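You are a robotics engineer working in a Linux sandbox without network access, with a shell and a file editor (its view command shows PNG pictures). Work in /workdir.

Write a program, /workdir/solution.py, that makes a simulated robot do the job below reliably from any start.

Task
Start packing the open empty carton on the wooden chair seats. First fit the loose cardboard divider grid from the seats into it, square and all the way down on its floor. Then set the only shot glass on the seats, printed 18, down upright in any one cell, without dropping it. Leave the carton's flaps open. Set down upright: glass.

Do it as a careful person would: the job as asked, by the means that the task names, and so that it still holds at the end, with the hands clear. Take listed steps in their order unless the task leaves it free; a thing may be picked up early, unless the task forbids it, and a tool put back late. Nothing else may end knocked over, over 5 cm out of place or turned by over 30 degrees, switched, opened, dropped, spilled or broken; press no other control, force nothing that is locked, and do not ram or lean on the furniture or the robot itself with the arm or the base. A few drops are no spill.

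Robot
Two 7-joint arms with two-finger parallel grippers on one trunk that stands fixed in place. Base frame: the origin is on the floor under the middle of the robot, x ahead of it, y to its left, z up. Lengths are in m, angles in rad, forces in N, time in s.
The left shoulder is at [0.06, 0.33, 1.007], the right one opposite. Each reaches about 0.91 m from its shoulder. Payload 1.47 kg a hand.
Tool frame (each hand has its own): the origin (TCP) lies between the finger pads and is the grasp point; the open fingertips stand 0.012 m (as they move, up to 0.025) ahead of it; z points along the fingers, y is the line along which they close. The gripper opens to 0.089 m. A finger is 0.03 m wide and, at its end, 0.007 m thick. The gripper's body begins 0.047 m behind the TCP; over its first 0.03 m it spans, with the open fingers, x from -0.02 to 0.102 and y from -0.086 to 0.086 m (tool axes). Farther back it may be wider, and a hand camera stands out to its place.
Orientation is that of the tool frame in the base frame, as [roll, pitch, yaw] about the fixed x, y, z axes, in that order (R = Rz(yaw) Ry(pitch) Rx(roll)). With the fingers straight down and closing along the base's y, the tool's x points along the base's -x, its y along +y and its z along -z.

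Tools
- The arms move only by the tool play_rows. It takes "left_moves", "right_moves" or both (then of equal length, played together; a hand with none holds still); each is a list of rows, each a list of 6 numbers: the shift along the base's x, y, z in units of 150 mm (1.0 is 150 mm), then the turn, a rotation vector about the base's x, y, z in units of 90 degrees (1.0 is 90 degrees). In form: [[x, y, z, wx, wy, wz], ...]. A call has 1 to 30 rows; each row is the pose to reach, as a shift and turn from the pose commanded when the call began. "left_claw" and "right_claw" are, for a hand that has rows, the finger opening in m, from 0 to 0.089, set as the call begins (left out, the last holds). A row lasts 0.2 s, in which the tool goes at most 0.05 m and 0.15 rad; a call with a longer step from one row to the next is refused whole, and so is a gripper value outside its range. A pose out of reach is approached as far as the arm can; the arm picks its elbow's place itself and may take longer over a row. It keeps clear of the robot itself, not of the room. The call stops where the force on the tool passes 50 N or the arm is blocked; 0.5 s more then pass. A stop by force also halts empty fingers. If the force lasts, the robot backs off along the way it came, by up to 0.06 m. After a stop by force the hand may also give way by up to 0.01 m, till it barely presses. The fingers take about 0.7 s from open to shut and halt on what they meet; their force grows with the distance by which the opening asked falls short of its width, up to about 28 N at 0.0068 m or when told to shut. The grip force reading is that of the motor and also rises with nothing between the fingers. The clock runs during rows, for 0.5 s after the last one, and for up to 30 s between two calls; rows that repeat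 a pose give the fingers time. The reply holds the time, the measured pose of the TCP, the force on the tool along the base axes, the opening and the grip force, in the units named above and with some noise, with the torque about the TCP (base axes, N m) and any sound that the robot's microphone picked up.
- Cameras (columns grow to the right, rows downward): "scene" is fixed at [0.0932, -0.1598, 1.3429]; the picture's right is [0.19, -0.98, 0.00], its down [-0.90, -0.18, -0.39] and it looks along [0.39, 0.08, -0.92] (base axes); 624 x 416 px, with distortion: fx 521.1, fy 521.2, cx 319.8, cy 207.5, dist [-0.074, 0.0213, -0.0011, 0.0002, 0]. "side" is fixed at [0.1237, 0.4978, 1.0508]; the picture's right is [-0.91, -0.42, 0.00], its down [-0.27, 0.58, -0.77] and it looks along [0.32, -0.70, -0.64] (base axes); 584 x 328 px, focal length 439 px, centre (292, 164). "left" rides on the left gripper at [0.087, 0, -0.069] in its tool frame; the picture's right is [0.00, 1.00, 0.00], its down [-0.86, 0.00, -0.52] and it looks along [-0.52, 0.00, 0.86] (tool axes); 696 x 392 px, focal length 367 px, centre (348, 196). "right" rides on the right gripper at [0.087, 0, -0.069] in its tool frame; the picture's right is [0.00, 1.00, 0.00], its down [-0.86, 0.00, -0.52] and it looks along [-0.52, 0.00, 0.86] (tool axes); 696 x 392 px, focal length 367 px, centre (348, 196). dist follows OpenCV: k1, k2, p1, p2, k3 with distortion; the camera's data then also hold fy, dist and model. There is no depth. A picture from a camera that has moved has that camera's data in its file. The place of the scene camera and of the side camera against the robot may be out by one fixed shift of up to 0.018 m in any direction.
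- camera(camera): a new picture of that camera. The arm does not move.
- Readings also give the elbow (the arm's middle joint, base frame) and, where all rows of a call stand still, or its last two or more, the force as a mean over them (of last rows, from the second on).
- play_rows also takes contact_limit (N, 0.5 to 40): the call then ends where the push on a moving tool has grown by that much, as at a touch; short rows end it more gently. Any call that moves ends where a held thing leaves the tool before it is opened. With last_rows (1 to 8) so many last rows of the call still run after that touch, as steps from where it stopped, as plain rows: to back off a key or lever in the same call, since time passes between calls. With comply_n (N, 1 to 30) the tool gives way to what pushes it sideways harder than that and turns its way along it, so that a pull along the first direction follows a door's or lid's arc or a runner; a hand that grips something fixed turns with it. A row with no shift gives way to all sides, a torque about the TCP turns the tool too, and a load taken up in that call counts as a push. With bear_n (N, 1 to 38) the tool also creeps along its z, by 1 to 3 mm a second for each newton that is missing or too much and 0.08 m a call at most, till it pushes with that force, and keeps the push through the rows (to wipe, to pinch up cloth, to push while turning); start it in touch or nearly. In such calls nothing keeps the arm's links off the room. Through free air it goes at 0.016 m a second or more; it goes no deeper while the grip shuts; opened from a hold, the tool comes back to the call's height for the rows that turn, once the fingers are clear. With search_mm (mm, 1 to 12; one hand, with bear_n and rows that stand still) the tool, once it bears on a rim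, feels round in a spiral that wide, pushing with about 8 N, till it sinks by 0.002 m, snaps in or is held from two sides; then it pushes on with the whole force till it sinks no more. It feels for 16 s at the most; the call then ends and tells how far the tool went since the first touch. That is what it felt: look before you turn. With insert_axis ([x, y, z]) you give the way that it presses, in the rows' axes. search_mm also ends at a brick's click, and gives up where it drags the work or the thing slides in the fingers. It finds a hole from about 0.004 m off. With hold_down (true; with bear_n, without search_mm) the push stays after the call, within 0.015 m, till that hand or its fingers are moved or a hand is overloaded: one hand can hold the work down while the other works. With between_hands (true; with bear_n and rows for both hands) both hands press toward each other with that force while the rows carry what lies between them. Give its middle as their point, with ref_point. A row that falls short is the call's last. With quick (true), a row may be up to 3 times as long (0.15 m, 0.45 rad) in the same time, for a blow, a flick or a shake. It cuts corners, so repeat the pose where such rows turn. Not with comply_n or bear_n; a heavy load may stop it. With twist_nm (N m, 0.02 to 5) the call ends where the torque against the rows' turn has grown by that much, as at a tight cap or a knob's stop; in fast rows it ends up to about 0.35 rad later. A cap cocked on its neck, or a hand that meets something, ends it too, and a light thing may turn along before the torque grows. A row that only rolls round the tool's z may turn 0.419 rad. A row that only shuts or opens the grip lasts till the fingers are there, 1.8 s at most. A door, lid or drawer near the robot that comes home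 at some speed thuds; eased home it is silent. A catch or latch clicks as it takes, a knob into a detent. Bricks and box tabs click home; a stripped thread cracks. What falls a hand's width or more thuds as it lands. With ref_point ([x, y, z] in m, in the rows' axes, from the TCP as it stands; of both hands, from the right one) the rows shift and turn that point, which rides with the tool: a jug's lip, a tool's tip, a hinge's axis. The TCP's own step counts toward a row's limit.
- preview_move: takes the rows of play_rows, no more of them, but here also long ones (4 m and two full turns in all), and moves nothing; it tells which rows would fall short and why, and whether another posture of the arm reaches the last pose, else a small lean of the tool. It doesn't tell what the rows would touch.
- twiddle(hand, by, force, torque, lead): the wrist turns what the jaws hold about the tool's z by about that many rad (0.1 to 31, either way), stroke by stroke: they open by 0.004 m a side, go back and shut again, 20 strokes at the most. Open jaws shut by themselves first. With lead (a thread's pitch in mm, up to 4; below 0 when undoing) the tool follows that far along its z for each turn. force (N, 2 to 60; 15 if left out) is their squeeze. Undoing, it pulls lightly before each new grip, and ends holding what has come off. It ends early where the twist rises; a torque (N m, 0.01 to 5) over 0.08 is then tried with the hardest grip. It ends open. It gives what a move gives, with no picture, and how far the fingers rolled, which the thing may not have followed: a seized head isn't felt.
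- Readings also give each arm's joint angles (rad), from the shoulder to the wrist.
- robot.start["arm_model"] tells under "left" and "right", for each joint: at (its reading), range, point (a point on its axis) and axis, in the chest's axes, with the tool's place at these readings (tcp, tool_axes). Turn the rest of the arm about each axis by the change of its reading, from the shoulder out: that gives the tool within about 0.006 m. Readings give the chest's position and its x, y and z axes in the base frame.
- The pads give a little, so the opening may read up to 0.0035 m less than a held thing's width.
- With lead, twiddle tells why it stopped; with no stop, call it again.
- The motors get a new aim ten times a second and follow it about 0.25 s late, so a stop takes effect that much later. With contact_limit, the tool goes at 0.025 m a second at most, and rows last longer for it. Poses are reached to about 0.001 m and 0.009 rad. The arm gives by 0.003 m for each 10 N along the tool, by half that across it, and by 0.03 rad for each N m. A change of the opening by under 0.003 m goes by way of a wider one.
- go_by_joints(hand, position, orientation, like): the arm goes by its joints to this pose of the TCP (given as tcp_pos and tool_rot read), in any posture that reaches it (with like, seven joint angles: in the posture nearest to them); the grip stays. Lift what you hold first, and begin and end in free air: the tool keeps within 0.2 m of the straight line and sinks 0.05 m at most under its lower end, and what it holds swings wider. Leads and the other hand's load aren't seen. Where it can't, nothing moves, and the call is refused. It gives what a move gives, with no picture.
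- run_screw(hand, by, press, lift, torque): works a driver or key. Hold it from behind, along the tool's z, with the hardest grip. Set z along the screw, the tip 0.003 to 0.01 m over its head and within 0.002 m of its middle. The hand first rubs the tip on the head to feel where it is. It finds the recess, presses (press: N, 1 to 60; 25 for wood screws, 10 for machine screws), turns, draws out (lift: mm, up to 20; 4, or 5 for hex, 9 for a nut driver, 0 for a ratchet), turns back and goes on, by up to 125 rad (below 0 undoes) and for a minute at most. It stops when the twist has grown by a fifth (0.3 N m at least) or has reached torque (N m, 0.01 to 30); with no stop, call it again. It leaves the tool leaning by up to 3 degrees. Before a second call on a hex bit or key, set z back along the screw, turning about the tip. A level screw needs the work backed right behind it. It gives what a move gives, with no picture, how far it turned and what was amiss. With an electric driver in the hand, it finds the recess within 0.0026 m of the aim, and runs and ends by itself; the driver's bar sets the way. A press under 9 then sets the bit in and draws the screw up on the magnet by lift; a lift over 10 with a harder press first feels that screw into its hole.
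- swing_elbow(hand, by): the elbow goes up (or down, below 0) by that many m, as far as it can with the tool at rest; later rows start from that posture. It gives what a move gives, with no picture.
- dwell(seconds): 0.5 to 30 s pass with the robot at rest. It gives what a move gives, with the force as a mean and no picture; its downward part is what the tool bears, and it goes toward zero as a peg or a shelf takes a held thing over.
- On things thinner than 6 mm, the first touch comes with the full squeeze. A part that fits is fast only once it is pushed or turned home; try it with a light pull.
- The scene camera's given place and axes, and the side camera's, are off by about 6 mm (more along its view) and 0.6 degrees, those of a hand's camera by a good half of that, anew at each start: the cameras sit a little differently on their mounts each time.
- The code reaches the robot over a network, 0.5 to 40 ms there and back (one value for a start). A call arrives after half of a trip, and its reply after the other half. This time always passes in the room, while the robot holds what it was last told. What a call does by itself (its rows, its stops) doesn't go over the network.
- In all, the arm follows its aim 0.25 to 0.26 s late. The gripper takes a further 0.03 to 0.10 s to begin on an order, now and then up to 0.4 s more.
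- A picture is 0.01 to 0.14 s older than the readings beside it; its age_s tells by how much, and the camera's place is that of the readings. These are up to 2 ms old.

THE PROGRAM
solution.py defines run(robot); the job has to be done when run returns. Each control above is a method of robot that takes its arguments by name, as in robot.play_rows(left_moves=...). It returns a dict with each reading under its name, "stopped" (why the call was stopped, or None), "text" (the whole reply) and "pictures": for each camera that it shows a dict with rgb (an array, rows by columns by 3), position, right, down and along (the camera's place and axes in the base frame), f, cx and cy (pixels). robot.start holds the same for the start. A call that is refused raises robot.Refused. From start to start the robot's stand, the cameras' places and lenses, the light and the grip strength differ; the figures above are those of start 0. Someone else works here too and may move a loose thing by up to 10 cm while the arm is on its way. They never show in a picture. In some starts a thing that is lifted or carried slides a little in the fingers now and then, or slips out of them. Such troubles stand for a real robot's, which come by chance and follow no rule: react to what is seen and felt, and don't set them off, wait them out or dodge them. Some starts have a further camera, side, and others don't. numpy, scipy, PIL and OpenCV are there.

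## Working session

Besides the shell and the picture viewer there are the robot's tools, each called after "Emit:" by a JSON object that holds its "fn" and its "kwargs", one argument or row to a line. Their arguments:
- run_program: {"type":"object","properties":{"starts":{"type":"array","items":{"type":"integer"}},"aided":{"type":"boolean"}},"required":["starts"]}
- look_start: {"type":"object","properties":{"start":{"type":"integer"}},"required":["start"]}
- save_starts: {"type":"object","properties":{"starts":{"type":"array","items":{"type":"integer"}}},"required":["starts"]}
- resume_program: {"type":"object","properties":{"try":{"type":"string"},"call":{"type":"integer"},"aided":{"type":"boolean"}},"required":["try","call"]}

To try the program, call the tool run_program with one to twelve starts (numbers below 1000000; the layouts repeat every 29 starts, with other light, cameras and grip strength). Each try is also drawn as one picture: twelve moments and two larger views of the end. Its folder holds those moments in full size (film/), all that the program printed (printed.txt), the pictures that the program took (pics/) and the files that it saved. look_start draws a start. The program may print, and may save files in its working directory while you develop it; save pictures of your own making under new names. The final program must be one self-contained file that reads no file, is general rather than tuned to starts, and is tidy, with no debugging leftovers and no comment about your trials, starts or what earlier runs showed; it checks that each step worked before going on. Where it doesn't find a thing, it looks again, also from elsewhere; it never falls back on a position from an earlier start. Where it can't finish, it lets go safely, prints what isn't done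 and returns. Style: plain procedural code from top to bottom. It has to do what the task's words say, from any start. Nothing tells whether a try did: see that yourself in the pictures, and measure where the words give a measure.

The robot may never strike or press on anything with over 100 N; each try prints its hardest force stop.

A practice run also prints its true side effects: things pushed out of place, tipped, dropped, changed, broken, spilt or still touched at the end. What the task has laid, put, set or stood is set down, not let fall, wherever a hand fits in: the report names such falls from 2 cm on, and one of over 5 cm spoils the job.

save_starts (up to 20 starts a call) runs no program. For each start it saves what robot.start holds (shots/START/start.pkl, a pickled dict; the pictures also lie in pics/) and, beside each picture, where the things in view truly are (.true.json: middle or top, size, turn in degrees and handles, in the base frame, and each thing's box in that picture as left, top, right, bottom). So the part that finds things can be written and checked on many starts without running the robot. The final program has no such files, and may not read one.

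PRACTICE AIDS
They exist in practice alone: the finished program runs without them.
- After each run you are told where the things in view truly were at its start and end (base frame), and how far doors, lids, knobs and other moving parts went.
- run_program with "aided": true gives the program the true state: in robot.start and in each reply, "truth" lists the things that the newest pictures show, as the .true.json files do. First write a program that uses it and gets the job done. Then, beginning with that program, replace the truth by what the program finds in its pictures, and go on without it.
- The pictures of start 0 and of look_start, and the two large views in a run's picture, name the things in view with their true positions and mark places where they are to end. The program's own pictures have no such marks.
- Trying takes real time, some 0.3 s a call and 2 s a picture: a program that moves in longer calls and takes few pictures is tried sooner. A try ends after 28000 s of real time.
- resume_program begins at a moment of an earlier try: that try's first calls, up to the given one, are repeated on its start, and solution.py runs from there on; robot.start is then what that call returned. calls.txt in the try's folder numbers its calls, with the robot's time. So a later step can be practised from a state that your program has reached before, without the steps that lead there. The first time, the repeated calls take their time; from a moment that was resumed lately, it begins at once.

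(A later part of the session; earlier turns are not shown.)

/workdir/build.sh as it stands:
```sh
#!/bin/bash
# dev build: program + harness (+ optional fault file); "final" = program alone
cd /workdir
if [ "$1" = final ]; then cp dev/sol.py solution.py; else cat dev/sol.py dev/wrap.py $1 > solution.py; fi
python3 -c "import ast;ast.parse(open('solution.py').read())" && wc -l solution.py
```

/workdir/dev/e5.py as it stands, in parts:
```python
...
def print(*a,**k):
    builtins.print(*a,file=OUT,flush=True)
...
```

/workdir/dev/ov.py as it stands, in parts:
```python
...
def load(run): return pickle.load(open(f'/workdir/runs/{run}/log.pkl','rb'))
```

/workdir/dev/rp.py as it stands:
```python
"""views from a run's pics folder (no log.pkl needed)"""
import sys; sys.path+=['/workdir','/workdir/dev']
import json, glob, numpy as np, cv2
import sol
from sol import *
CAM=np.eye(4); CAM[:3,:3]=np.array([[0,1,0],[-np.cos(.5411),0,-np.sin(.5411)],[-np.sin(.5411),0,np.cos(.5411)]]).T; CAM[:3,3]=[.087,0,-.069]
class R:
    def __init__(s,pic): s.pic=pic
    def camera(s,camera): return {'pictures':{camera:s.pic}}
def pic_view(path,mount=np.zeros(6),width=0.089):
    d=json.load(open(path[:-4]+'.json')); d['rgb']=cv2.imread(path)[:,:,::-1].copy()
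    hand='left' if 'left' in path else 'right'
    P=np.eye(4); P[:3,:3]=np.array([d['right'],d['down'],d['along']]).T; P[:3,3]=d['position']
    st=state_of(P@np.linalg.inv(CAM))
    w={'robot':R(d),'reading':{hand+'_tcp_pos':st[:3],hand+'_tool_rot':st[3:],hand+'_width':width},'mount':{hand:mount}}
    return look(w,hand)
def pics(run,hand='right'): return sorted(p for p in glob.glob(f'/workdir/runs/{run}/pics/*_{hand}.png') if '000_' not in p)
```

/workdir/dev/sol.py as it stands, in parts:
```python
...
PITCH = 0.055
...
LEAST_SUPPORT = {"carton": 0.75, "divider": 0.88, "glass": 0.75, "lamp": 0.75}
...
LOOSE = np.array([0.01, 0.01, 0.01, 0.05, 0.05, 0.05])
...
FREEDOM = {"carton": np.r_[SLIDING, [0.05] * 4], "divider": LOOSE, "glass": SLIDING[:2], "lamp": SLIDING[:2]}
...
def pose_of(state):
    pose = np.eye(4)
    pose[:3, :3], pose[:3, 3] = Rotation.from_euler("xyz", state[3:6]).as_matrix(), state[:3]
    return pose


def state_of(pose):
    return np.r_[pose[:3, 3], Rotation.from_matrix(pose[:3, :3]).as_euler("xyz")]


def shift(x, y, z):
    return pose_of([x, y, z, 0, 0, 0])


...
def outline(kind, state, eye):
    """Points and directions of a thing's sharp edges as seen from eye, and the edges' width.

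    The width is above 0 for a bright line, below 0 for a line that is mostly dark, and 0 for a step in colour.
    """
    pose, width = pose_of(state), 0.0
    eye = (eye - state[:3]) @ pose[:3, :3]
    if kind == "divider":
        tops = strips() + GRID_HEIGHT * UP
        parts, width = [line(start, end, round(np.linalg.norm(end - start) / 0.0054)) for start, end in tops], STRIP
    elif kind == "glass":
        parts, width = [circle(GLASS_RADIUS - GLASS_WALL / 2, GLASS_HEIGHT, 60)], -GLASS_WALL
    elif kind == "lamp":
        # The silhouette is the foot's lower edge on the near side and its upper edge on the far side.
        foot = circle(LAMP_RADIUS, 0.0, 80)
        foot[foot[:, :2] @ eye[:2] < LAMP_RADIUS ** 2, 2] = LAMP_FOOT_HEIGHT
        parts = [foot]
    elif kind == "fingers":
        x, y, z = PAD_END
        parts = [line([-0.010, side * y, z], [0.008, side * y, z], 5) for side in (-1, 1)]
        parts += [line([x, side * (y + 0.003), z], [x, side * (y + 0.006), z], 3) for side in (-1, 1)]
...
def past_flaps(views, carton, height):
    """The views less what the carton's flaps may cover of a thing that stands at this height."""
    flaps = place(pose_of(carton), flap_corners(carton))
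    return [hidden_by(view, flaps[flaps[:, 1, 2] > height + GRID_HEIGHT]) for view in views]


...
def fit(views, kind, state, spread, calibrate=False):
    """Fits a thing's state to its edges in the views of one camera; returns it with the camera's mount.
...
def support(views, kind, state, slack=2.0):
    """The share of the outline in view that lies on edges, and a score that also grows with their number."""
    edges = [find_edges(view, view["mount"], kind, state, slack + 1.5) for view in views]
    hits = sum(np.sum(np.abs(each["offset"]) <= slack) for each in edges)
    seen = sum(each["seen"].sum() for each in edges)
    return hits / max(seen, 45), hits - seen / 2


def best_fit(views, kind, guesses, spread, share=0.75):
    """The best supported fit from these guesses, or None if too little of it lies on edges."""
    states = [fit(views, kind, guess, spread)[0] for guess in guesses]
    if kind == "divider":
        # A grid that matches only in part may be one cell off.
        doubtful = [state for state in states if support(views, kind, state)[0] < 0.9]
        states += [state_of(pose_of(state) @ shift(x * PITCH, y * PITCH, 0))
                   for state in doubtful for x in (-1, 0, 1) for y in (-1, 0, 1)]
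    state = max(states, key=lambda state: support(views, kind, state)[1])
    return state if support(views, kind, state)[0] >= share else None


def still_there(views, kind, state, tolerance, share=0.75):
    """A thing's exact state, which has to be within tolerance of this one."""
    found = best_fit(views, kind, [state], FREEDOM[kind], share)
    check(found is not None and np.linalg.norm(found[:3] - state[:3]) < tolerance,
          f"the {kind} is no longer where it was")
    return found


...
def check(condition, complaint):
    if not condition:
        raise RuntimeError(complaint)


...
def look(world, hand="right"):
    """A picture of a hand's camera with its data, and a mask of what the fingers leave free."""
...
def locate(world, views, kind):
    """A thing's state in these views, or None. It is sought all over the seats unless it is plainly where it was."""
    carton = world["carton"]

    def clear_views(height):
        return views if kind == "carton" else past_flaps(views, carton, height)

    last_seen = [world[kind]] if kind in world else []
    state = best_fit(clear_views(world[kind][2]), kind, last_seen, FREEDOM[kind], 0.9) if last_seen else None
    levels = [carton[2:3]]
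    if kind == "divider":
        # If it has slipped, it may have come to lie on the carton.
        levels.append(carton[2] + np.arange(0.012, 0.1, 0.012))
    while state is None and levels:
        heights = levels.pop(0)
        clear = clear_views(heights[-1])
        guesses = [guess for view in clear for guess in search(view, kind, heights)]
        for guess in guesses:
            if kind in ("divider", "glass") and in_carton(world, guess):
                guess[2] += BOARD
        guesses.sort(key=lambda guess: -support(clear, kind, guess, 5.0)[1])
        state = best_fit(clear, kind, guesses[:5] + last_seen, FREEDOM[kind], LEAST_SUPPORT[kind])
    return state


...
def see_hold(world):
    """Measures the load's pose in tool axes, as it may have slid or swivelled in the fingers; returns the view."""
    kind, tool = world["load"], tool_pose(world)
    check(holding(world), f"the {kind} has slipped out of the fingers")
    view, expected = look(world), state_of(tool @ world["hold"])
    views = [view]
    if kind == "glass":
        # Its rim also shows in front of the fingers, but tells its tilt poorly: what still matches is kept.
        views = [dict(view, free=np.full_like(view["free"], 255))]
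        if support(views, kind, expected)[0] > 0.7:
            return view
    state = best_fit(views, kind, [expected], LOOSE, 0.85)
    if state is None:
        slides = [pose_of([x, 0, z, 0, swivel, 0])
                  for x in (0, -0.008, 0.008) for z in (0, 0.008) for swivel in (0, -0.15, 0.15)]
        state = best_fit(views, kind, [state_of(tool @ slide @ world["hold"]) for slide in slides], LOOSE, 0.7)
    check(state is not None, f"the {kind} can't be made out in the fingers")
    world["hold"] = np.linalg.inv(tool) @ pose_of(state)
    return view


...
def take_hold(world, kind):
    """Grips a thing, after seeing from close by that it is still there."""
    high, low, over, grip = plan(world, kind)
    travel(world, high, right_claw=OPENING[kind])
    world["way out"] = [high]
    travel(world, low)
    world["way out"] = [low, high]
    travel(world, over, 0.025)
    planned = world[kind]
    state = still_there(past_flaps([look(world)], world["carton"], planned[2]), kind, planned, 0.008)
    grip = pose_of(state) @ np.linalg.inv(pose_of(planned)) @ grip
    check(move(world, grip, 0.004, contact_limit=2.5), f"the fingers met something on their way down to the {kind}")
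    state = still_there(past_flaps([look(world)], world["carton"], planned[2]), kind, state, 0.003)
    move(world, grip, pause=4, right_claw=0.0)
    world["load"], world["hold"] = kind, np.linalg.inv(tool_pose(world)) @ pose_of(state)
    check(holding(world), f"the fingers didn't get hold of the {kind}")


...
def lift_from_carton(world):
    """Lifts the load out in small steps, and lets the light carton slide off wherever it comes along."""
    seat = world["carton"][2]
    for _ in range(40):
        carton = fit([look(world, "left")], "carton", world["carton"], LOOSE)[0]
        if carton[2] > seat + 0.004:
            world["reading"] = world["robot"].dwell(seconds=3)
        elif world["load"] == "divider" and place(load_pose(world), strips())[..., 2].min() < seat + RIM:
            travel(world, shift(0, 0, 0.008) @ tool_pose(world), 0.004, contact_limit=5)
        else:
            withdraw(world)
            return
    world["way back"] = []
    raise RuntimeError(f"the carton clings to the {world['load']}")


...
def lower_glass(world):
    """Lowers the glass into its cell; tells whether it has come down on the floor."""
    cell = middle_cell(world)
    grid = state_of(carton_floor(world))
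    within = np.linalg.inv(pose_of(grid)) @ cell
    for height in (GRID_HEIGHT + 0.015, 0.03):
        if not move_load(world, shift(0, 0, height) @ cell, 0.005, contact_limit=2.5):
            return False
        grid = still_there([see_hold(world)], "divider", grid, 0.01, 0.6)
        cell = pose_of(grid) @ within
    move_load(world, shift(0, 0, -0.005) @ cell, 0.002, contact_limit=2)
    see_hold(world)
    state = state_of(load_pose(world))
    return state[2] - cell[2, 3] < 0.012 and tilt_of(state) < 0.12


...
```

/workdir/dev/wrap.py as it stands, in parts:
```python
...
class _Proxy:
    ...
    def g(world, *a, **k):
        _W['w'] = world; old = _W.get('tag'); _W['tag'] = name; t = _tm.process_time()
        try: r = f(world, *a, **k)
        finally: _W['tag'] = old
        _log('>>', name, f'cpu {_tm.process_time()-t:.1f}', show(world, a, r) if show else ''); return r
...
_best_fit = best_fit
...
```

```bash
cd /workdir/dev && cat > r3.py <<'E'
from r1 import *
import pickle
R=sorted(pickle.load(open('seqs0.pkl','rb'))+pickle.load(open('seqs1.pkl','rb')),key=lambda r:r['run'])
def rival(v,s): return max(support(v,'divider',state_of(pose_of(s)@shift(x*PITCH,y*PITCH,0)))[1] for x in (-1,0,1) for y in (-1,0,1) if x or y)
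def dif(a,b):
    d=state_of(np.linalg.inv(pose_of(a))@pose_of(b)); return f"{np.linalg.norm(d[:3])*1e3:.1f}mm/{np.degrees(np.linalg.norm(d[3:])):.1f}"
for r in R:
    d=r['d']; s=r['run'][:3]+r['run'][9:]
    if d is None: print(s,'none'); continue
    s=s.ljust(10)
    for p in r['P'][:2]:
        v=past_flaps([pic_view(p,r['m'],0.025)],r['c'],d[2]); d=fit(v,'divider',d,LOOSE)[0]; a,b=support(v,'divider',d)
        s+=f" {a:.2f} {b:.0f}v{rival(v,d):.0f} |"
    hold=np.linalg.inv(pose_of(v[0]['hand']))@pose_of(d); s+=f" grip {np.round(np.linalg.inv(hold)[:2,3]/PITCH,1)+0} ||"
    for p in r['P'][2:]:
        v=[pic_view(p,r['m'],0.002)]; T=pose_of(v[0]['hand']); e=state_of(T@hold); f=fit(v,'divider',e,LOOSE)[0]
        s+=f" {support(v,'divider',e)[0]:.2f}>{support(v,'divider',f)[0]:.2f} {support(v,'divider',f)[1]:.0f}v{rival(v,f):.0f} {dif(e,f)} |"
        hold=np.linalg.inv(T)@pose_of(f)
    print(s)
E
OMP_NUM_THREADS=1 python3 r3.py
```

```text
016101     0.99 68v46 | 0.98 52v38 | grip [0. 0.] || 0.89>1.00 50v36 0.8mm/0.2 | 0.98>0.98 48v36 0.1mm/0.1 | 1.00>1.00 50v36 0.1mm/0.1 |
016271828  0.97 68v44 | 1.00 56v40 | grip [0. 0.] || 0.54>1.00 54v43 0.9mm/0.3 | 0.92>0.90 42v38 0.1mm/0.1 | 1.00>0.99 52v46 0.1mm/0.2 |
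01631415   0.99 70v46 | 1.00 56v43 | grip [0. 0.] || 0.93>1.00 54v39 0.4mm/0.2 | 0.94>0.94 47v39 0.1mm/0.1 | 1.00>0.99 54v40 0.2mm/0.3 |
016420911  0.98 70v50 | 0.99 57v42 | grip [0. 0.] || 0.66>1.00 58v34 1.8mm/0.1 | 0.97>0.97 54v32 0.1mm/0.0 | 1.00>1.00 58v41 0.1mm/0.1 |
0165207    0.97 68v45 | 0.99 56v42 | grip [0. 0.] || 0.58>1.00 54v39 0.6mm/0.4 | 0.97>0.97 52v38 0.1mm/0.1 | 1.00>1.00 54v39 0.2mm/0.1 |
016777001  0.97 66v46 | 1.00 55v42 | grip [0. 0.] || 0.23>1.00 54v38 1.9mm/0.2 | 0.94>0.94 48v36 0.0mm/0.0 | 1.00>1.00 54v38 0.2mm/0.1 |
01681344   0.95 64v42 | 0.97 54v40 | grip [0. 0.] || 0.37>1.00 56v32 1.4mm/0.1 | 0.91>0.91 46v29 0.1mm/0.1 | 1.00>0.99 54v37 0.2mm/0.3 |
016999983  0.98 67v44 | 0.98 52v40 | grip [0. 0.] || 0.72>1.00 51v36 1.7mm/0.3 | 0.97>0.96 47v36 0.1mm/0.1 | 0.99>1.00 51v37 0.1mm/0.2 |
01733      0.97 68v48 | 0.97 56v40 | grip [0. 0.] || 0.61>0.99 56v50 0.8mm/0.5 | 0.31>0.48 -2v10 5.1mm/7.1 | 0.27>0.35 -14v-2 8.4mm/6.9 |
01737      0.97 68v44 | 1.00 55v39 | grip [0. 0.] || 0.70>1.00 52v38 1.2mm/0.4 | 0.30>0.44 -4v-2 6.5mm/4.1 | 0.23>0.26 -23v-4 7.2mm/7.0 |
01738      0.99 68v44 | 1.00 46v33 | grip [-1.  0.] || 0.85>0.99 40v38 0.7mm/0.3 | 0.89>0.89 32v28 0.2mm/0.1 | 1.00>1.00 40v30 0.2mm/0.0 |
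01739      0.99 69v48 | 0.99 58v45 | grip [0. 0.] || 0.90>1.00 56v40 1.6mm/0.4 | 0.93>0.93 48v37 0.1mm/0.1 | 0.18>0.60 12v7 19.5mm/5.3 |
018200     0.96 64v44 | 0.96 52v40 | grip [0.1 0. ] || 0.07>1.00 54v38 3.7mm/0.4 | 0.93>0.94 47v34 0.1mm/0.1 | 0.98>0.97 50v36 0.2mm/0.2 |
018201     0.97 68v44 | 0.96 40v40 | grip [0. 0.] || 0.39>1.00 38v38 2.1mm/0.2 | 0.97>0.99 36v36 0.1mm/0.1 | 1.00>1.00 38v38 0.2mm/0.2 |
018202     0.97 67v46 | 0.99 57v42 | grip [0. 0.] || 0.71>1.00 54v38 0.6mm/0.3 | 0.92>0.92 46v36 0.1mm/0.1 | 0.97>0.97 52v38 0.1mm/0.1 |
018203     0.97 66v48 | 0.98 56v43 | grip [0. 0.] || 0.64>1.00 55v39 1.4mm/0.7 | 0.95>0.95 49v37 0.1mm/0.0 | 0.99>1.00 55v39 0.1mm/0.1 |
018204     0.97 66v48 | 0.99 56v44 | grip [0. 0.] || 0.76>1.00 54v38 0.8mm/0.2 | 0.98>0.98 52v38 0.1mm/0.0 | 0.99>0.99 52v38 0.2mm/0.2 |
018205     0.96 66v44 | 0.97 54v40 | grip [0. 0.] || 0.78>0.99 53v34 1.5mm/0.0 | 0.94>0.94 47v32 0.0mm/0.1 | 1.00>1.00 54v32 0.2mm/0.1 |
018206     0.99 68v48 | 1.00 58v42 | grip [0. 0.] || 0.53>1.00 55v36 1.2mm/0.1 | 0.96>0.95 49v38 0.1mm/0.1 | 0.99>0.99 54v38 0.1mm/0.1 |
018207     0.96 66v44 | 0.93 48v38 | grip [0. 0.] || 0.83>1.00 54v51 0.4mm/0.5 | 0.94>0.94 48v50 0.0mm/0.1 | 0.99>0.97 52v51 0.1mm/0.1 |
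018208     0.97 67v44 | 1.00 60v45 | grip [0. 0.] || 0.63>1.00 57v40 1.1mm/0.3 | 0.93>0.93 49v38 0.1mm/0.1 | 1.00>0.99 56v40 0.2mm/0.3 |
018209     0.99 68v48 | 0.98 54v42 | grip [0. 0.] || 0.38>1.00 53v38 1.9mm/0.4 | 0.90>0.88 40v32 0.1mm/0.0 | 1.00>0.98 51v38 0.1mm/0.1 |
01912007   0.96 63v45 | 0.96 53v41 | grip [0. 0.] || 0.93>1.00 55v39 0.3mm/0.3 | 0.95>0.95 49v37 0.1mm/0.1 | 1.00>1.00 55v39 0.2mm/0.2 |
0191310    0.99 68v48 | 1.00 56v42 | grip [0. 0.] || 0.86>1.00 53v36 0.4mm/0.2 | 0.97>0.98 51v37 0.1mm/0.1 | 1.00>0.98 51v37 0.2mm/0.2 |
019150150  0.96 64v44 | 0.95 50v39 | grip [0. 0.] || 0.61>0.99 51v34 1.5mm/0.4 | 0.88>0.89 41v32 0.1mm/0.1 | 1.00>0.97 50v36 0.2mm/0.3 |
01923456   0.96 64v46 | 1.00 56v44 | grip [0. 0.] || 0.58>1.00 55v38 1.6mm/0.3 | 0.97>0.97 52v38 0.1mm/0.1 | 1.00>1.00 54v38 0.2mm/0.2 |
0192741    0.99 67v46 | 1.00 43v32 | grip [-1.  0.] || 0.97>1.00 38v28 0.4mm/0.2 | 0.88>0.92 32v28 1.3mm/1.1 | 0.86>0.95 34v28 1.0mm/0.6 |
019333334  0.98 66v46 | 0.99 53v40 | grip [0. 0.] || 0.83>1.00 50v36 0.5mm/0.6 | 0.98>0.99 50v36 0.1mm/0.1 | 1.00>1.00 51v36 0.2mm/0.2 |
01948611   0.99 66v44 | 0.98 38v26 | grip [-1.  0.] || 0.69>1.00 36v28 1.2mm/0.4 | 0.88>0.80 21v28 2.4mm/2.1 | 0.26>0.65 8v4 8.8mm/6.1 |
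0195098    0.95 64v43 | 0.98 44v40 | grip [0. 0.] || 0.75>1.00 44v35 0.9mm/0.5 | 0.91>0.91 36v31 0.1mm/0.1 | 0.97>0.98 40v34 0.3mm/0.3 |
019612345  0.96 66v46 | 0.99 57v44 | grip [0. 0.] || 0.66>1.00 54v38 0.7mm/0.1 | 0.96>0.95 49v38 0.1mm/0.1 | 0.99>0.99 53v38 0.3mm/0.2 |
0197663    0.99 65v46 | 0.98 41v30 | grip [-1.  0.] || 0.77>1.00 38v38 1.5mm/0.3 | 0.95>0.94 34v27 0.1mm/0.1 | 0.99>0.99 38v28 0.1mm/0.0 |
019864200  0.99 70v48 | 0.97 54v42 | grip [0. 0.] || 0.96>1.00 54v38 0.1mm/0.2 | 0.94>0.93 46v36 0.1mm/0.1 | 1.00>0.99 54v40 0.1mm/0.2 |
01990210   0.97 68v45 | 0.98 53v41 | grip [0. 0.] || 0.73>1.00 53v38 0.8mm/0.2 | 0.98>0.97 50v36 0.1mm/0.1 | 1.00>0.98 51v38 0.3mm/0.3 |
```

```bash
cd /workdir && python3 - <<'E'
s=open('dev/sol.py').read()
def rep(a,b):
    global s
    assert s.count(a)==1,(s.count(a),a)
    s=s.replace(a,b)
rep('''def best_fit(views, kind, guesses, spread, share=0.75):''','''def best_fit(views, kind, guesses, spread, share=0.75, overview=False):''')
rep('''    if kind == "divider":
        # A grid that matches only in part may be one cell off.
        doubtful = [state for state in states if support(views, kind, state)[0] < 0.9]
        states += [state_of(pose_of(state) @ shift(x * PITCH, y * PITCH, 0))
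                   for state in doubtful for x in (-1, 0, 1) for y in (-1, 0, 1)]
''','''    if kind == "divider" and overview:
        # A grid also matches in part where it is one cell off. Only views of nearly all of it tell which is right.
        states = [state_of(pose_of(state) @ shift(x * PITCH, y * PITCH, 0))
                  for state in states for x in (-1, 0, 1) for y in (-1, 0, 1)]
''')
rep('''def still_there(views, kind, state, tolerance, share=0.75):
    """A thing's exact state, which has to be within tolerance of this one."""
    found = best_fit(views, kind, [state], FREEDOM[kind], share)
''','''def still_there(views, kind, state, tolerance, **options):
    """A thing's exact state, which has to be within tolerance of this one."""
    found = best_fit(views, kind, [state], FREEDOM[kind], **options)
''')
rep('''    last_seen = [world[kind]] if kind in world else []
    state = best_fit(clear_views(world[kind][2]), kind, last_seen, FREEDOM[kind], 0.9) if last_seen else None
''','''    state, last_seen = None, []
    if kind in world:
        last_seen = [world[kind]]
        state = best_fit(clear_views(world[kind][2]), kind, last_seen, FREEDOM[kind], 0.9, overview=True)
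''')
rep('''FREEDOM[kind], LEAST_SUPPORT[kind])''','''FREEDOM[kind], LEAST_SUPPORT[kind], overview=True)''')
rep('''    views = [view]
    if kind == "glass":
        # Its rim also shows in front of the fingers, but tells its tilt poorly: what still matches is kept.
        views = [dict(view, free=np.full_like(view["free"], 255))]
        if support(views, kind, expected)[0] > 0.7:
            return view
    state = best_fit(views, kind, [expected], LOOSE, 0.85)
    if state is None:
        slides''','''    # The glass's rim also shows in front of the fingers.
    views = [dict(view, free=np.full_like(view["free"], 255)) if kind == "glass" else view]
    match, state = support(views, kind, expected)[0], None
    # A hold that still matches yields only to a clearly better fit, and not at all to the rim's vague tilt.
    if match < 0.7 or kind == "divider":
        state = best_fit(views, kind, [expected], LOOSE, max(match + 0.05, 0.85))
    if match < 0.7 and state is None:
        slides''')
rep('''    check(state is not None, f"the {kind} can't be made out in the fingers")
    world["hold"] = np.linalg.inv(tool) @ pose_of(state)
''','''        check(state is not None, f"the {kind} can't be made out in the fingers")
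    if state is not None:
        world["hold"] = np.linalg.inv(tool) @ pose_of(state)
''')
rep('''kind, planned, 0.008)''','''kind, planned, 0.008, overview=True)''')
rep('''grid, 0.01, 0.6)''','''grid, 0.01, share=0.6)''')
rep('''    seat = world["carton"][2]
    for _ in range(40):
        carton = fit([look(world, "left")], "carton", world["carton"], LOOSE)[0]
        if carton[2] > seat + 0.004:
''','''    seat, heights = world["carton"][2], []
    for _ in range(40):
        heights.append(fit([look(world, "left")], "carton", world["carton"], LOOSE)[0][2])
        if heights[-1] > max(heights[0], seat) + 0.004:
''')
open('dev/sol.py','w').write(s)
w=open('dev/wrap.py').read()
w=w.replace("def best_fit(views, kind, guesses, spread, share=0.75):\n    s = _best_fit(views, kind, guesses, spread, 0)","def best_fit(views, kind, guesses, spread, share=0.75, overview=False):\n    s = _best_fit(views, kind, guesses, spread, 0, overview)")
open('dev/wrap.py','w').write(w)
E
awk 'length>120' dev/sol.py; cat > dev/r4.py <<'E'
from r1 import *
import pickle
R={r['run']:r for r in pickle.load(open('seqs0.pkl','rb'))+pickle.load(open('seqs1.pkl','rb'))}
for run in ('019_start48611','019_start2741'):
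    r=R[run]; P=pics(run,'left'); c=r['c']
    m=fit([pic_view(P[1])],'carton',c,[],calibrate=True)[1]
    print(run)
    for p in P[2:7]:
        v=[pic_view(p,m)]; f=fit(v,'carton',c,LOOSE)[0]; g=fit(v,'carton',c,np.r_[LOOSE,[.05]*4])[0]
        print(p[-12:],f[:6]-c[:6],round(support(v,'carton',f)[0],2),'|',g[:6]-c[:6],np.degrees(g[6:]).round(),round(support(v,'carton',g)[0],2))
r=R['019_start2741']
v=[pic_view('/workdir/runs/019_start2741/pics/134_right.png',r['m'],0.05)]
f=fit(v,'divider',np.r_[.461,.074,.384,0,0,np.radians(-2)],LOOSE)[0]; print(f)
for x in (-1,0,1): print('    ',[tuple(np.round(support(v,'divider',state_of(pose_of(f)@shift(x*PITCH,y*PITCH,0))),2).tolist()) for y in (-1,0,1)])
E
cd dev && python3 r4.py; cat fault.py; cat mkfault.py
```

```text
019_start48611
071_left.png [ 0.0003 -0.0009  0.     -0.0058 -0.0031 -0.0016] 0.74 | [ 0.0013 -0.0002 -0.0019  0.0079 -0.0064  0.0011] [16. 19. 67. 68.] 0.75
078_left.png [0.0039 0.0022 0.004  0.0223 0.0066 0.0009] 0.8 | [-0.0011  0.008   0.0093  0.0509 -0.0205  0.0088] [17. 21. 72. 64.] 0.73
080_left.png [0.0035 0.0023 0.0039 0.0139 0.0098 0.001 ] 0.81 | [ 0.0027  0.0023  0.0044  0.0162  0.0132 -0.0003] [17. 19. 68. 67.] 0.85
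083_left.png [0.0038 0.0023 0.0036 0.0167 0.0076 0.0017] 0.8 | [ 0.0025  0.0024  0.0047  0.018   0.0142 -0.0004] [17. 20. 68. 66.] 0.84
085_left.png [0.0036 0.0024 0.0041 0.0188 0.0087 0.0017] 0.82 | [0.0015 0.0029 0.0064 0.0241 0.0205 0.0006] [17. 19. 62. 67.] 0.78
019_start2741
072_left.png [ 0.     -0.0006  0.0007 -0.0079 -0.0024 -0.0008] 0.79 | [-0.0004 -0.0003  0.0007 -0.0048  0.0026 -0.0012] [20. 20. 67. 67.] 0.79
079_left.png [ 0.0063 -0.0068 -0.0098  0.008  -0.0277  0.0018] 0.55 | [ 0.0058  0.0034  0.007   0.0768 -0.0129 -0.0069] [11. 18. 66. 68.] 0.76
081_left.png [ 0.0089  0.0043  0.0025  0.0325 -0.0707  0.0004] 0.72 | [ 0.0053  0.0059  0.0067  0.0495 -0.0348  0.0031] [12. 18. 68. 69.] 0.77
083_left.png [ 0.0096  0.0044  0.0014  0.0343 -0.0756 -0.0004] 0.72 | [ 0.0063  0.0058  0.0054  0.0476 -0.0438  0.0023] [13. 17. 66. 69.] 0.78
089_left.png [ 0.0097  0.0022 -0.0003  0.0134 -0.0547 -0.0147] 0.66 | [ 0.0028  0.008   0.0095  0.0603 -0.0103  0.0051] [15. 17. 66. 70.] 0.7
[ 0.4605  0.0738  0.384   0.0061 -0.0002 -0.0322]
     [(0.27, -31.0), (0.51, 2.0), (0.65, 19.0)]
     [(0.46, -5.5), (0.8, 48.0), (0.86, 48.5)]
     [(0.34, -21.5), (0.61, 16.5), (0.69, 25.0)]
_SC = {(0.459, -0.4112, 0.6293): [('dropat', 'divider', 4, 0.85)], (0.3574, -0.294, 0.6326): [('drop', 'divider', 5)], (0.3747, -0.2716, 0.6945): [('drop', 'divider', 4)], (0.3662, -0.3295, 0.6506): [('carton', 'divider', 3, (-0.05, -0.06, 0.25)), ('carton', 'glass', 3, (0.04, 0.07, -0.2))], (0.4299, -0.4074, 0.7334): [('drop', 'divider', 7), ('drop', 'glass', 1)]}

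_S = []; _N = {}
def PRELUDE(p):
    _S.extend(min(_SC.items(), key=lambda kv: np.linalg.norm(np.subtract(kv[0], p.start['right_tcp_pos'])))[1]); _log('SCENARIO', _S)
    world = {"robot": p, "reading": p.start, "mount": {"left": np.zeros(6), "right": np.zeros(6)}, "load": None, "way out": [], "way back": []}
    moves = [s for s in _S if s[0] == 'move']
    _N['off'] = True
    for _, kind, dx, dy, dyaw in moves:
        for _ in range(3):
            try:
                if 'carton' not in world: calibrate(world)
                survey(world)
                nominal = world['carton'][:2] + {'glass': (-.08, -.44), 'divider': (0, -.26)}[kind]
                target = np.r_[nominal + (dx, dy), world['carton'][2], 0, 0, dyaw]
                high, low, over, grip = plan(dict(world, **{kind: target}), kind); _W['w'] = world
                rel = np.linalg.inv(pose_of(target)) @ grip; old = grips
                globals()['grips'] = lambda k, st: [(0, pose_of(st) @ rel)]
                try: take_hold(world, kind); lift_from_seat(world)
                finally: globals()['grips'] = old
                break
            except RuntimeError: clear_hand(world)
        world['way back'] = [high, low, shift(0, 0, .008) @ grip]; clear_hand(world)
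    p.start = dict(p.start, **{k: v for k, v in p.last.items() if k != 'arm_model'}); _N['off'] = False; _log('PRELUDE DONE')
def level_yaw(world): return state_of(tool_pose(world) @ world['hold'])[5]
def FAULT(p, k):
    w = _W.get('w')
    if _N.get('off') or not w or not w['load']: return
    n = _N[w['load']] = _N.get(w['load'], 0) + 1
    for s in _S:
        if s[0] == 'drop' and s[1:3] == (w['load'], n):
            _log('FAULT drop'); k['right_claw'] = p.last['right_width'] + 0.006; _N['shut'] = True
            r = p.r.play_rows(right_moves=[[0] * 6] * 2, right_claw=k['right_claw']); k['right_claw'] = 0.0
        if s[0] == 'dropat' and s[1:3] == (w['load'], n):
            _log('FAULT dropat'); rows = np.array(k['right_moves']); m = int(len(rows) * s[3])
            p.r.play_rows(right_moves=rows[:m].tolist()); p.r.play_rows(right_moves=[[0] * 6] * 2, right_claw=p.last['right_width'] + 0.006)
            k['right_moves'] = [[0] * 6] * 3; k['right_claw'] = 0.0
        if s[0] == 'carton' and s[1:3] == (w['load'], n):
            _log('FAULT carton'); w['carton'] = w['carton'] + np.r_[s[3][0], s[3][1], 0, 0, 0, s[3][2], 0, 0, 0, 0]
        if s[0] == 'slide' and s[1:3] == (w['load'], n):
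            _log('FAULT slide'); w['hold'] = pose_of(s[3]) @ w['hold']
"""usage: mkfault.py "{17:[('move','glass',.088,-.048,0)], ...}"  -> dev/fault.py (test harness only)"""
import sys,pickle
S=eval(sys.argv[1]); K={}
for i,v in S.items(): K[tuple(pickle.load(open(f'/workdir/shots/{i}/start.pkl','rb'))['right_tcp_pos'])]=v
open('/workdir/dev/fault.py','w').write(f'_SC = {K!r}\n'+'''
_S = []; _N = {}
def PRELUDE(p):
    _S.extend(min(_SC.items(), key=lambda kv: np.linalg.norm(np.subtract(kv[0], p.start['right_tcp_pos'])))[1]); _log('SCENARIO', _S)
    world = {"robot": p, "reading": p.start, "mount": {"left": np.zeros(6), "right": np.zeros(6)}, "load": None, "way out": [], "way back": []}
    moves = [s for s in _S if s[0] == 'move']
    _N['off'] = True
    for _, kind, dx, dy, dyaw in moves:
        for _ in range(3):
            try:
                if 'carton' not in world: calibrate(world)
                survey(world)
                nominal = world['carton'][:2] + {'glass': (-.08, -.44), 'divider': (0, -.26)}[kind]
                target = np.r_[nominal + (dx, dy), world['carton'][2], 0, 0, dyaw]
                high, low, over, grip = plan(dict(world, **{kind: target}), kind); _W['w'] = world
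                rel = np.linalg.inv(pose_of(target)) @ grip; old = grips
                globals()['grips'] = lambda k, st: [(0, pose_of(st) @ rel)]
                try: take_hold(world, kind); lift_from_seat(world)
                finally: globals()['grips'] = old
                break
            except RuntimeError: clear_hand(world)
        world['way back'] = [high, low, shift(0, 0, .008) @ grip]; clear_hand(world)
    p.start = dict(p.start, **{k: v for k, v in p.last.items() if k != 'arm_model'}); _N['off'] = False; _log('PRELUDE DONE')
def level_yaw(world): return state_of(tool_pose(world) @ world['hold'])[5]
def FAULT(p, k):
    w = _W.get('w')
    if _N.get('off') or not w or not w['load']: return
    n = _N[w['load']] = _N.get(w['load'], 0) + 1
    for s in _S:
        if s[0] == 'drop' and s[1:3] == (w['load'], n):
            _log('FAULT drop'); k['right_claw'] = p.last['right_width'] + 0.006; _N['shut'] = True
            r = p.r.play_rows(right_moves=[[0] * 6] * 2, right_claw=k['right_claw']); k['right_claw'] = 0.0
        if s[0] == 'dropat' and s[1:3] == (w['load'], n):
            _log('FAULT dropat'); rows = np.array(k['right_moves']); m = int(len(rows) * s[3])
            p.r.play_rows(right_moves=rows[:m].tolist()); p.r.play_rows(right_moves=[[0] * 6] * 2, right_claw=p.last['right_width'] + 0.006)
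            k['right_moves'] = [[0] * 6] * 3; k['right_claw'] = 0.0
        if s[0] == 'carton' and s[1:3] == (w['load'], n):
            _log('FAULT carton'); w['carton'] = w['carton'] + np.r_[s[3][0], s[3][1], 0, 0, 0, s[3][2], 0, 0, 0, 0]
        if s[0] == 'slide' and s[1:3] == (w['load'], n):
            _log('FAULT slide'); w['hold'] = pose_of(s[3]) @ w['hold']
''')
```

```bash
cd /workdir && python3 - <<'E'
s=open('dev/sol.py').read()
def rep(a,b):
    global s
    assert s.count(a)==1,(s.count(a),a)
    s=s.replace(a,b)
rep('''    seat, heights = world["carton"][2], []
    for _ in range(40):
        heights.append(fit([look(world, "left")], "carton", world["carton"], LOOSE)[0][2])
        if heights[-1] > max(heights[0], seat) + 0.004:
''','''    seat = world["carton"][2]
    for count in range(40):
        rise = fit([look(world, "left")], "carton", world["carton"], LOOSE)[0][2] - seat
        # The first step only takes the push off. The rise allowed grows, so that an error in it can't stall the hand.
        if count and rise > 0.004 + 0.0003 * count:
''')
open('dev/sol.py','w').write(s)
E
awk 'length>120' dev/sol.py; diff dev/sol_v4.py dev/sol.py; ./build.sh
```

```text
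308c308
< def best_fit(views, kind, guesses, spread, share=0.75):
---
> def best_fit(views, kind, guesses, spread, share=0.75, overview=False):
311,315c311,314
<     if kind == "divider":
<         # A grid that matches only in part may be one cell off.
<         doubtful = [state for state in states if support(views, kind, state)[0] < 0.9]
<         states += [state_of(pose_of(state) @ shift(x * PITCH, y * PITCH, 0))
<                    for state in doubtful for x in (-1, 0, 1) for y in (-1, 0, 1)]
---
>     if kind == "divider" and overview:
>         # A grid also matches in part where it is one cell off. Only views of nearly all of it tell which is right.
>         states = [state_of(pose_of(state) @ shift(x * PITCH, y * PITCH, 0))
>                   for state in states for x in (-1, 0, 1) for y in (-1, 0, 1)]
320c319
< def still_there(views, kind, state, tolerance, share=0.75):
---
> def still_there(views, kind, state, tolerance, **options):
322c321
<     found = best_fit(views, kind, [state], FREEDOM[kind], share)
---
>     found = best_fit(views, kind, [state], FREEDOM[kind], **options)
506,507c505,508
<     last_seen = [world[kind]] if kind in world else []
<     state = best_fit(clear_views(world[kind][2]), kind, last_seen, FREEDOM[kind], 0.9) if last_seen else None
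---
>     state, last_seen = None, []
>     if kind in world:
>         last_seen = [world[kind]]
>         state = best_fit(clear_views(world[kind][2]), kind, last_seen, FREEDOM[kind], 0.9, overview=True)
520c521
<         state = best_fit(clear, kind, guesses[:5] + last_seen, FREEDOM[kind], LEAST_SUPPORT[kind])
---
>         state = best_fit(clear, kind, guesses[:5] + last_seen, FREEDOM[kind], LEAST_SUPPORT[kind], overview=True)
561,568c562,568
<     views = [view]
<     if kind == "glass":
<         # Its rim also shows in front of the fingers, but tells its tilt poorly: what still matches is kept.
<         views = [dict(view, free=np.full_like(view["free"], 255))]
<         if support(views, kind, expected)[0] > 0.7:
<             return view
<     state = best_fit(views, kind, [expected], LOOSE, 0.85)
<     if state is None:
---
>     # The glass's rim also shows in front of the fingers.
>     views = [dict(view, free=np.full_like(view["free"], 255)) if kind == "glass" else view]
>     match, state = support(views, kind, expected)[0], None
>     # A hold that still matches yields only to a clearly better fit, and not at all to the rim's vague tilt.
>     if match < 0.7 or kind == "divider":
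>         state = best_fit(views, kind, [expected], LOOSE, max(match + 0.05, 0.85))
>     if match < 0.7 and state is None:
572,573c572,574
<     check(state is not None, f"the {kind} can't be made out in the fingers")
<     world["hold"] = np.linalg.inv(tool) @ pose_of(state)
---
>         check(state is not None, f"the {kind} can't be made out in the fingers")
>     if state is not None:
>         world["hold"] = np.linalg.inv(tool) @ pose_of(state)
751c752
<     state = still_there(past_flaps([look(world)], world["carton"], planned[2]), kind, planned, 0.008)
---
>     state = still_there(past_flaps([look(world)], world["carton"], planned[2]), kind, planned, 0.008, overview=True)
773,775c774,777
<     for _ in range(40):
<         carton = fit([look(world, "left")], "carton", world["carton"], LOOSE)[0]
<         if carton[2] > seat + 0.004:
---
>     for count in range(40):
>         rise = fit([look(world, "left")], "carton", world["carton"], LOOSE)[0][2] - seat
>         # The first step only takes the push off. The rise allowed grows, so that an error in it can't stall the hand.
>         if count and rise > 0.004 + 0.0003 * count:
866c868
<         grid = still_there([see_hold(world)], "divider", grid, 0.01, 0.6)
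---
>         grid = still_there([see_hold(world)], "divider", grid, 0.01, share=0.6)
1018 solution.py
```

Emit:
{"fn": "run_program", "kwargs": {
  "starts": [48611,2741],
  "aided": true
}}

```text
start 48611: the program ran to its end; ended at 280 s after 122 calls; force stops 0; side effects: none; picture: runs/020_start48611/film.png
truly, at the start (base frame, m): divider middle [0.5, -0.24, 0.41], turned -180.0 degrees; carton A top [0.5, 0.02, 0.385], turned -180.0 degrees; glass middle [0.42, -0.42, 0.413], turned -180.0 degrees; ring light head middle [0.602, -0.435, 0.813], turned to 0.0 degrees (shut -55.0, open 8.0); carton a narrow flap middle [0.5, 0.134, 0.463], turned to 160.0 degrees (shut 0.0, open 170.0); carton a far dust flap middle [0.618, 0.02, 0.468], turned to 112.0 degrees (shut 0.0, open 125.0); left wooden chair middle [0.628, 0.084, 0.495], turned 178.0 degrees; carton a near dust flap middle [0.382, 0.02, 0.468], turned to 112.0 degrees (shut 0.0, open 125.0); carton a wide flap middle [0.5, -0.111, 0.469], turned to 160.4 degrees (shut 0.0, open 170.0); carton middle [0.5, 0.02, 0.416], turned -180.0 degrees; smallest bag pack middle [0.683, 0.225, 0.438]; short bag pack middle [0.67, 0.22, 0.422], turned -94.0 degrees; small flat carton middle [0.493, -0.721, 0.719], turned 179.0 degrees; small flat carton middle [0.492, -0.721, 0.71], turned 178.0 degrees; ring light middle [0.628, -0.408, 0.556], turned 180.0 degrees; small flat carton middle [0.494, -0.721, 0.739], turned 179.0 degrees
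truly, at the end (base frame, m): divider middle [0.507, 0.025, 0.413], turned 179.0 degrees; carton A top [0.506, 0.025, 0.385], turned 180.0 degrees; glass middle [0.478, 0.027, 0.416], turned -176.0 degrees; carton a wide flap middle [0.506, -0.106, 0.469], turned to 160.5 degrees (shut 0.0, open 170.0); carton a near dust flap middle [0.388, 0.025, 0.468], turned to 112.0 degrees (shut 0.0, open 125.0); glass middle [0.595, 0.55, 0.781], turned -85.0 degrees; ring light head middle [0.602, -0.435, 0.813], turned to 0.1 degrees (shut -55.0, open 8.0); carton middle [0.506, 0.025, 0.416], turned 180.0 degrees; right wooden chair middle [0.61, -0.339, 0.495], turned 178.0 degrees; ring light power button middle [0.584, -0.422, 0.406], slid to -0.0 (shut 0.0, open 0.002); ring light middle [0.628, -0.408, 0.556], turned 180.0 degrees; carton a far dust flap middle [0.625, 0.024, 0.468], turned to 112.0 degrees (shut 0.0, open 125.0)
truly, parts that move: ring light head turns from -55 (shut) to 8 (open) degrees: 0 at the start, 0 to 0.1 on the way, 0.1 at the end; carton a narrow flap turns from 0 (shut) to 170 (open) degrees: 160 at the start, 160 to 160.1 on the way, 160.1 at the end; carton a far dust flap turns from 0 (shut) to 125 (open) degrees: 112 at the start, 112 to 112 on the way, 112 at the end; carton a near dust flap turns from 0 (shut) to 125 (open) degrees: 112 at the start, 112 to 112 on the way, 112 at the end; carton a wide flap turns from 0 (shut) to 170 (open) degrees: 160.4 at the start, 160.4 to 160.5 on the way, 160.5 at the end; second cabinet door turns from 0 (shut) to 92 (open) degrees: 89.8 at the start, 89.8 to 89.8 on the way, 89.8 at the end; ring light power button slides from 0 (shut) to 2 (open) mm: -0 at the start, -0 to -0 on the way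, -0 at the end; bottom cabinet door turns from 0 (shut) to 92 (open) degrees: -0 at the start, -0 to -0 on the way, -0 at the end
Trouble: the glass is no longer where it was.
Done: the divider is on the carton's floor, the glass stands in a cell and the flaps are open.

start 2741: the program ran to its end; ended at 220 s after 96 calls; force stops 0; side effects: none; picture: runs/020_start2741/film.png
truly, at the start (base frame, m): divider middle [0.45, -0.19, 0.41], turned 180.0 degrees; carton A top [0.45, 0.07, 0.385], turned 180.0 degrees; glass middle [0.37, -0.37, 0.413], turned 180.0 degrees; ring light head middle [0.552, -0.385, 0.813], turned to 0.0 degrees (shut -55.0, open 8.0); carton a far dust flap middle [0.568, 0.07, 0.468], turned to 112.0 degrees (shut 0.0, open 125.0); left wooden chair middle [0.578, 0.134, 0.495], turned 178.0 degrees; carton a narrow flap middle [0.45, 0.184, 0.463], turned to 160.0 degrees (shut 0.0, open 170.0); smallest bag pack middle [0.633, 0.275, 0.438]; short bag pack middle [0.62, 0.27, 0.422], turned -94.0 degrees; carton middle [0.45, 0.07, 0.416], turned 180.0 degrees; carton a wide flap middle [0.45, -0.061, 0.469], turned to 160.4 degrees (shut 0.0, open 170.0); medium bag pack middle [0.61, 0.267, 0.406], turned -88.0 degrees; carton a near dust flap middle [0.332, 0.07, 0.468], turned to 112.0 degrees (shut 0.0, open 125.0); long bag pack middle [0.606, 0.265, 0.39], turned -92.0 degrees; ring light middle [0.578, -0.358, 0.556], turned 180.0 degrees; right wooden chair middle [0.56, -0.289, 0.495], turned 178.0 degrees
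truly, at the end (base frame, m): divider middle [0.453, 0.076, 0.413], turned 180.0 degrees; carton A top [0.454, 0.075, 0.385], turned 180.0 degrees; glass middle [0.425, 0.077, 0.416], turned -180.0 degrees; ring light head middle [0.552, -0.385, 0.813], turned to 0.1 degrees (shut -55.0, open 8.0); carton a wide flap middle [0.454, -0.056, 0.469], turned to 160.5 degrees (shut 0.0, open 170.0); glass middle [0.545, 0.6, 0.781], turned -85.0 degrees; carton a near dust flap middle [0.336, 0.075, 0.468], turned to 112.0 degrees (shut 0.0, open 125.0); ring light middle [0.578, -0.358, 0.556], turned 180.0 degrees; right wooden chair middle [0.56, -0.289, 0.495], turned 178.0 degrees; ring light power button middle [0.534, -0.372, 0.406], slid to -0.0 (shut 0.0, open 0.002); glass middle [0.615, 0.6, 0.781], turned -73.0 degrees; carton middle [0.454, 0.075, 0.416], turned 180.0 degrees; carton a narrow flap middle [0.454, 0.189, 0.463], turned to 160.1 degrees (shut 0.0, open 170.0); carton a far dust flap middle [0.573, 0.075, 0.468], turned to 112.0 degrees (shut 0.0, open 125.0)
truly, parts that move: ring light head turns from -55 (shut) to 8 (open) degrees: 0 at the start, 0 to 0.1 on the way, 0.1 at the end; carton a far dust flap turns from 0 (shut) to 125 (open) degrees: 112 at the start, 112 to 112 on the way, 112 at the end; carton a narrow flap turns from 0 (shut) to 170 (open) degrees: 160 at the start, 160 to 160.1 on the way, 160.1 at the end; carton a wide flap turns from 0 (shut) to 170 (open) degrees: 160.4 at the start, 160.4 to 160.5 on the way, 160.5 at the end; carton a near dust flap turns from 0 (shut) to 125 (open) degrees: 112 at the start, 112 to 112 on the way, 112 at the end; ring light power button slides from 0 (shut) to 2 (open) mm: -0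 at the start, -0 to -0 on the way, -0 at the end; second cabinet door turns from 0 (shut) to 92 (open) degrees: 89.8 at the start, 89.8 to 89.8 on the way, 89.8 at the end; bottom cabinet door turns from 0 (shut) to 92 (open) degrees: -0 at the start, -0 to -0 on the way, -0 at the end
Done: the divider is on the carton's floor, the glass stands in a cell and the flaps are open.
```

Emit:
{"fn": "resume_program", "kwargs": {
  "try": "019_start48611",
  "call": 34,
  "aided": true
}}

```text
start 48611: the program ran to its end; ended at 316 s after 96 calls; force stops 0; side effects: none; picture: runs/021_start48611/film.png
truly, at the start (base frame, m): divider middle [0.5, -0.24, 0.41], turned -180.0 degrees; carton A top [0.5, 0.02, 0.385], turned -180.0 degrees; glass middle [0.42, -0.42, 0.413], turned -180.0 degrees; ring light head middle [0.602, -0.435, 0.813], turned to 0.0 degrees (shut -55.0, open 8.0); carton a narrow flap middle [0.5, 0.134, 0.463], turned to 160.0 degrees (shut 0.0, open 170.0); carton a far dust flap middle [0.618, 0.02, 0.468], turned to 112.0 degrees (shut 0.0, open 125.0); left wooden chair middle [0.628, 0.084, 0.495], turned 178.0 degrees; carton a near dust flap middle [0.382, 0.02, 0.468], turned to 112.0 degrees (shut 0.0, open 125.0); carton a wide flap middle [0.5, -0.111, 0.469], turned to 160.4 degrees (shut 0.0, open 170.0); carton middle [0.5, 0.02, 0.416], turned -180.0 degrees; smallest bag pack middle [0.683, 0.225, 0.438]; short bag pack middle [0.67, 0.22, 0.422], turned -94.0 degrees; small flat carton middle [0.493, -0.721, 0.719], turned 179.0 degrees; small flat carton middle [0.492, -0.721, 0.71], turned 178.0 degrees; ring light middle [0.628, -0.408, 0.556], turned 180.0 degrees; small flat carton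 middle [0.494, -0.721, 0.739], turned 179.0 degrees
truly, at the end (base frame, m): divider middle [0.504, 0.026, 0.413], turned -180.0 degrees; carton A top [0.505, 0.026, 0.385], turned 180.0 degrees; glass middle [0.477, 0.027, 0.416], turned -180.0 degrees; carton a wide flap middle [0.504, -0.105, 0.469], turned to 160.5 degrees (shut 0.0, open 170.0); carton a near dust flap middle [0.386, 0.026, 0.468], turned to 112.0 degrees (shut 0.0, open 125.0); glass middle [0.595, 0.55, 0.781], turned -85.0 degrees; ring light head middle [0.602, -0.435, 0.813], turned to 0.0 degrees (shut -55.0, open 8.0); carton middle [0.505, 0.026, 0.416], turned 180.0 degrees; right wooden chair middle [0.61, -0.339, 0.495], turned 178.0 degrees; ring light power button middle [0.584, -0.422, 0.406], slid to -0.0 (shut 0.0, open 0.002); ring light middle [0.628, -0.408, 0.556], turned 180.0 degrees; carton a far dust flap middle [0.623, 0.026, 0.468], turned to 112.0 degrees (shut 0.0, open 125.0)
truly, parts that move: ring light head turns from -55 (shut) to 8 (open) degrees: 0 at the start, 0 to 0 on the way, 0 at the end; carton a narrow flap turns from 0 (shut) to 170 (open) degrees: 160 at the start, 160 to 160 on the way, 160 at the end; carton a far dust flap turns from 0 (shut) to 125 (open) degrees: 112 at the start, 112 to 112 on the way, 112 at the end; carton a near dust flap turns from 0 (shut) to 125 (open) degrees: 112 at the start, 112 to 112 on the way, 112 at the end; carton a wide flap turns from 0 (shut) to 170 (open) degrees: 160.4 at the start, 160.4 to 160.5 on the way, 160.5 at the end; second cabinet door turns from 0 (shut) to 92 (open) degrees: 89.8 at the start, 89.8 to 89.8 on the way, 89.8 at the end; ring light power button slides from 0 (shut) to 2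 (open) mm: -0 at the start, -0 to -0 on the way, -0 at the end; bottom cabinet door turns from 0 (shut) to 92 (open) degrees: -0 at the start, -0 to -0 on the way, -0 at the end
Done: the divider is on the carton's floor, the glass stands in a cell and the flaps are open.
```

Emit:
{"fn": "resume_program", "kwargs": {
  "try": "019_start2741",
  "call": 34,
  "aided": true
}}

```text
start 2741: the program ran to its end; ended at 408 s after 153 calls; force stops 0; side effects: none; picture: runs/022_start2741/film.png
truly, at the start (base frame, m): divider middle [0.45, -0.19, 0.41], turned 180.0 degrees; carton A top [0.45, 0.07, 0.385], turned 180.0 degrees; glass middle [0.37, -0.37, 0.413], turned 180.0 degrees; ring light head middle [0.552, -0.385, 0.813], turned to 0.0 degrees (shut -55.0, open 8.0); carton a far dust flap middle [0.568, 0.07, 0.468], turned to 112.0 degrees (shut 0.0, open 125.0); left wooden chair middle [0.578, 0.134, 0.495], turned 178.0 degrees; carton a narrow flap middle [0.45, 0.184, 0.463], turned to 160.0 degrees (shut 0.0, open 170.0); smallest bag pack middle [0.633, 0.275, 0.438]; short bag pack middle [0.62, 0.27, 0.422], turned -94.0 degrees; carton middle [0.45, 0.07, 0.416], turned 180.0 degrees; carton a wide flap middle [0.45, -0.061, 0.469], turned to 160.4 degrees (shut 0.0, open 170.0); medium bag pack middle [0.61, 0.267, 0.406], turned -88.0 degrees; carton a near dust flap middle [0.332, 0.07, 0.468], turned to 112.0 degrees (shut 0.0, open 125.0); long bag pack middle [0.606, 0.265, 0.39], turned -92.0 degrees; ring light middle [0.578, -0.358, 0.556], turned 180.0 degrees; right wooden chair middle [0.56, -0.289, 0.495], turned 178.0 degrees
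truly, at the end (base frame, m): divider middle [0.455, 0.075, 0.413], turned -180.0 degrees; carton A top [0.455, 0.076, 0.385], turned 180.0 degrees; glass middle [0.427, 0.076, 0.416], turned -178.0 degrees; ring light head middle [0.552, -0.385, 0.813], turned to 0.1 degrees (shut -55.0, open 8.0); carton a wide flap middle [0.455, -0.055, 0.469], turned to 160.6 degrees (shut 0.0, open 170.0); glass middle [0.545, 0.6, 0.781], turned -85.0 degrees; ring light middle [0.578, -0.358, 0.556], turned 180.0 degrees; right wooden chair middle [0.56, -0.289, 0.495], turned 178.0 degrees; carton a near dust flap middle [0.336, 0.076, 0.468], turned to 112.0 degrees (shut 0.0, open 125.0); ring light power button middle [0.534, -0.372, 0.406], slid to -0.0 (shut 0.0, open 0.002); glass middle [0.615, 0.6, 0.781], turned -73.0 degrees; carton middle [0.455, 0.076, 0.416], turned 180.0 degrees; carton a narrow flap middle [0.455, 0.19, 0.463], turned to 160.1 degrees (shut 0.0, open 170.0); carton a far dust flap middle [0.573, 0.076, 0.468], turned to 112.0 degrees (shut 0.0, open 125.0)
truly, parts that move: ring light head turns from -55 (shut) to 8 (open) degrees: 0 at the start, 0 to 0.1 on the way, 0.1 at the end; carton a far dust flap turns from 0 (shut) to 125 (open) degrees: 112 at the start, 112 to 112 on the way, 112 at the end; carton a narrow flap turns from 0 (shut) to 170 (open) degrees: 160 at the start, 160 to 160.1 on the way, 160.1 at the end; carton a wide flap turns from 0 (shut) to 170 (open) degrees: 160.4 at the start, 160.4 to 160.6 on the way, 160.6 at the end; carton a near dust flap turns from 0 (shut) to 125 (open) degrees: 112 at the start, 112 to 112 on the way, 112 at the end; ring light power button slides from 0 (shut) to 2 (open) mm: -0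 at the start, -0 to -0 on the way, -0 at the end; second cabinet door turns from 0 (shut) to 92 (open) degrees: 89.8 at the start, 89.8 to 89.8 on the way, 89.8 at the end; bottom cabinet door turns from 0 (shut) to 92 (open) degrees: -0 at the start, -0 to -0 on the way, -0 at the end
Trouble: the glass doesn't go in.
Done: the divider is on the carton's floor, the glass stands in a cell and the flaps are open.
```

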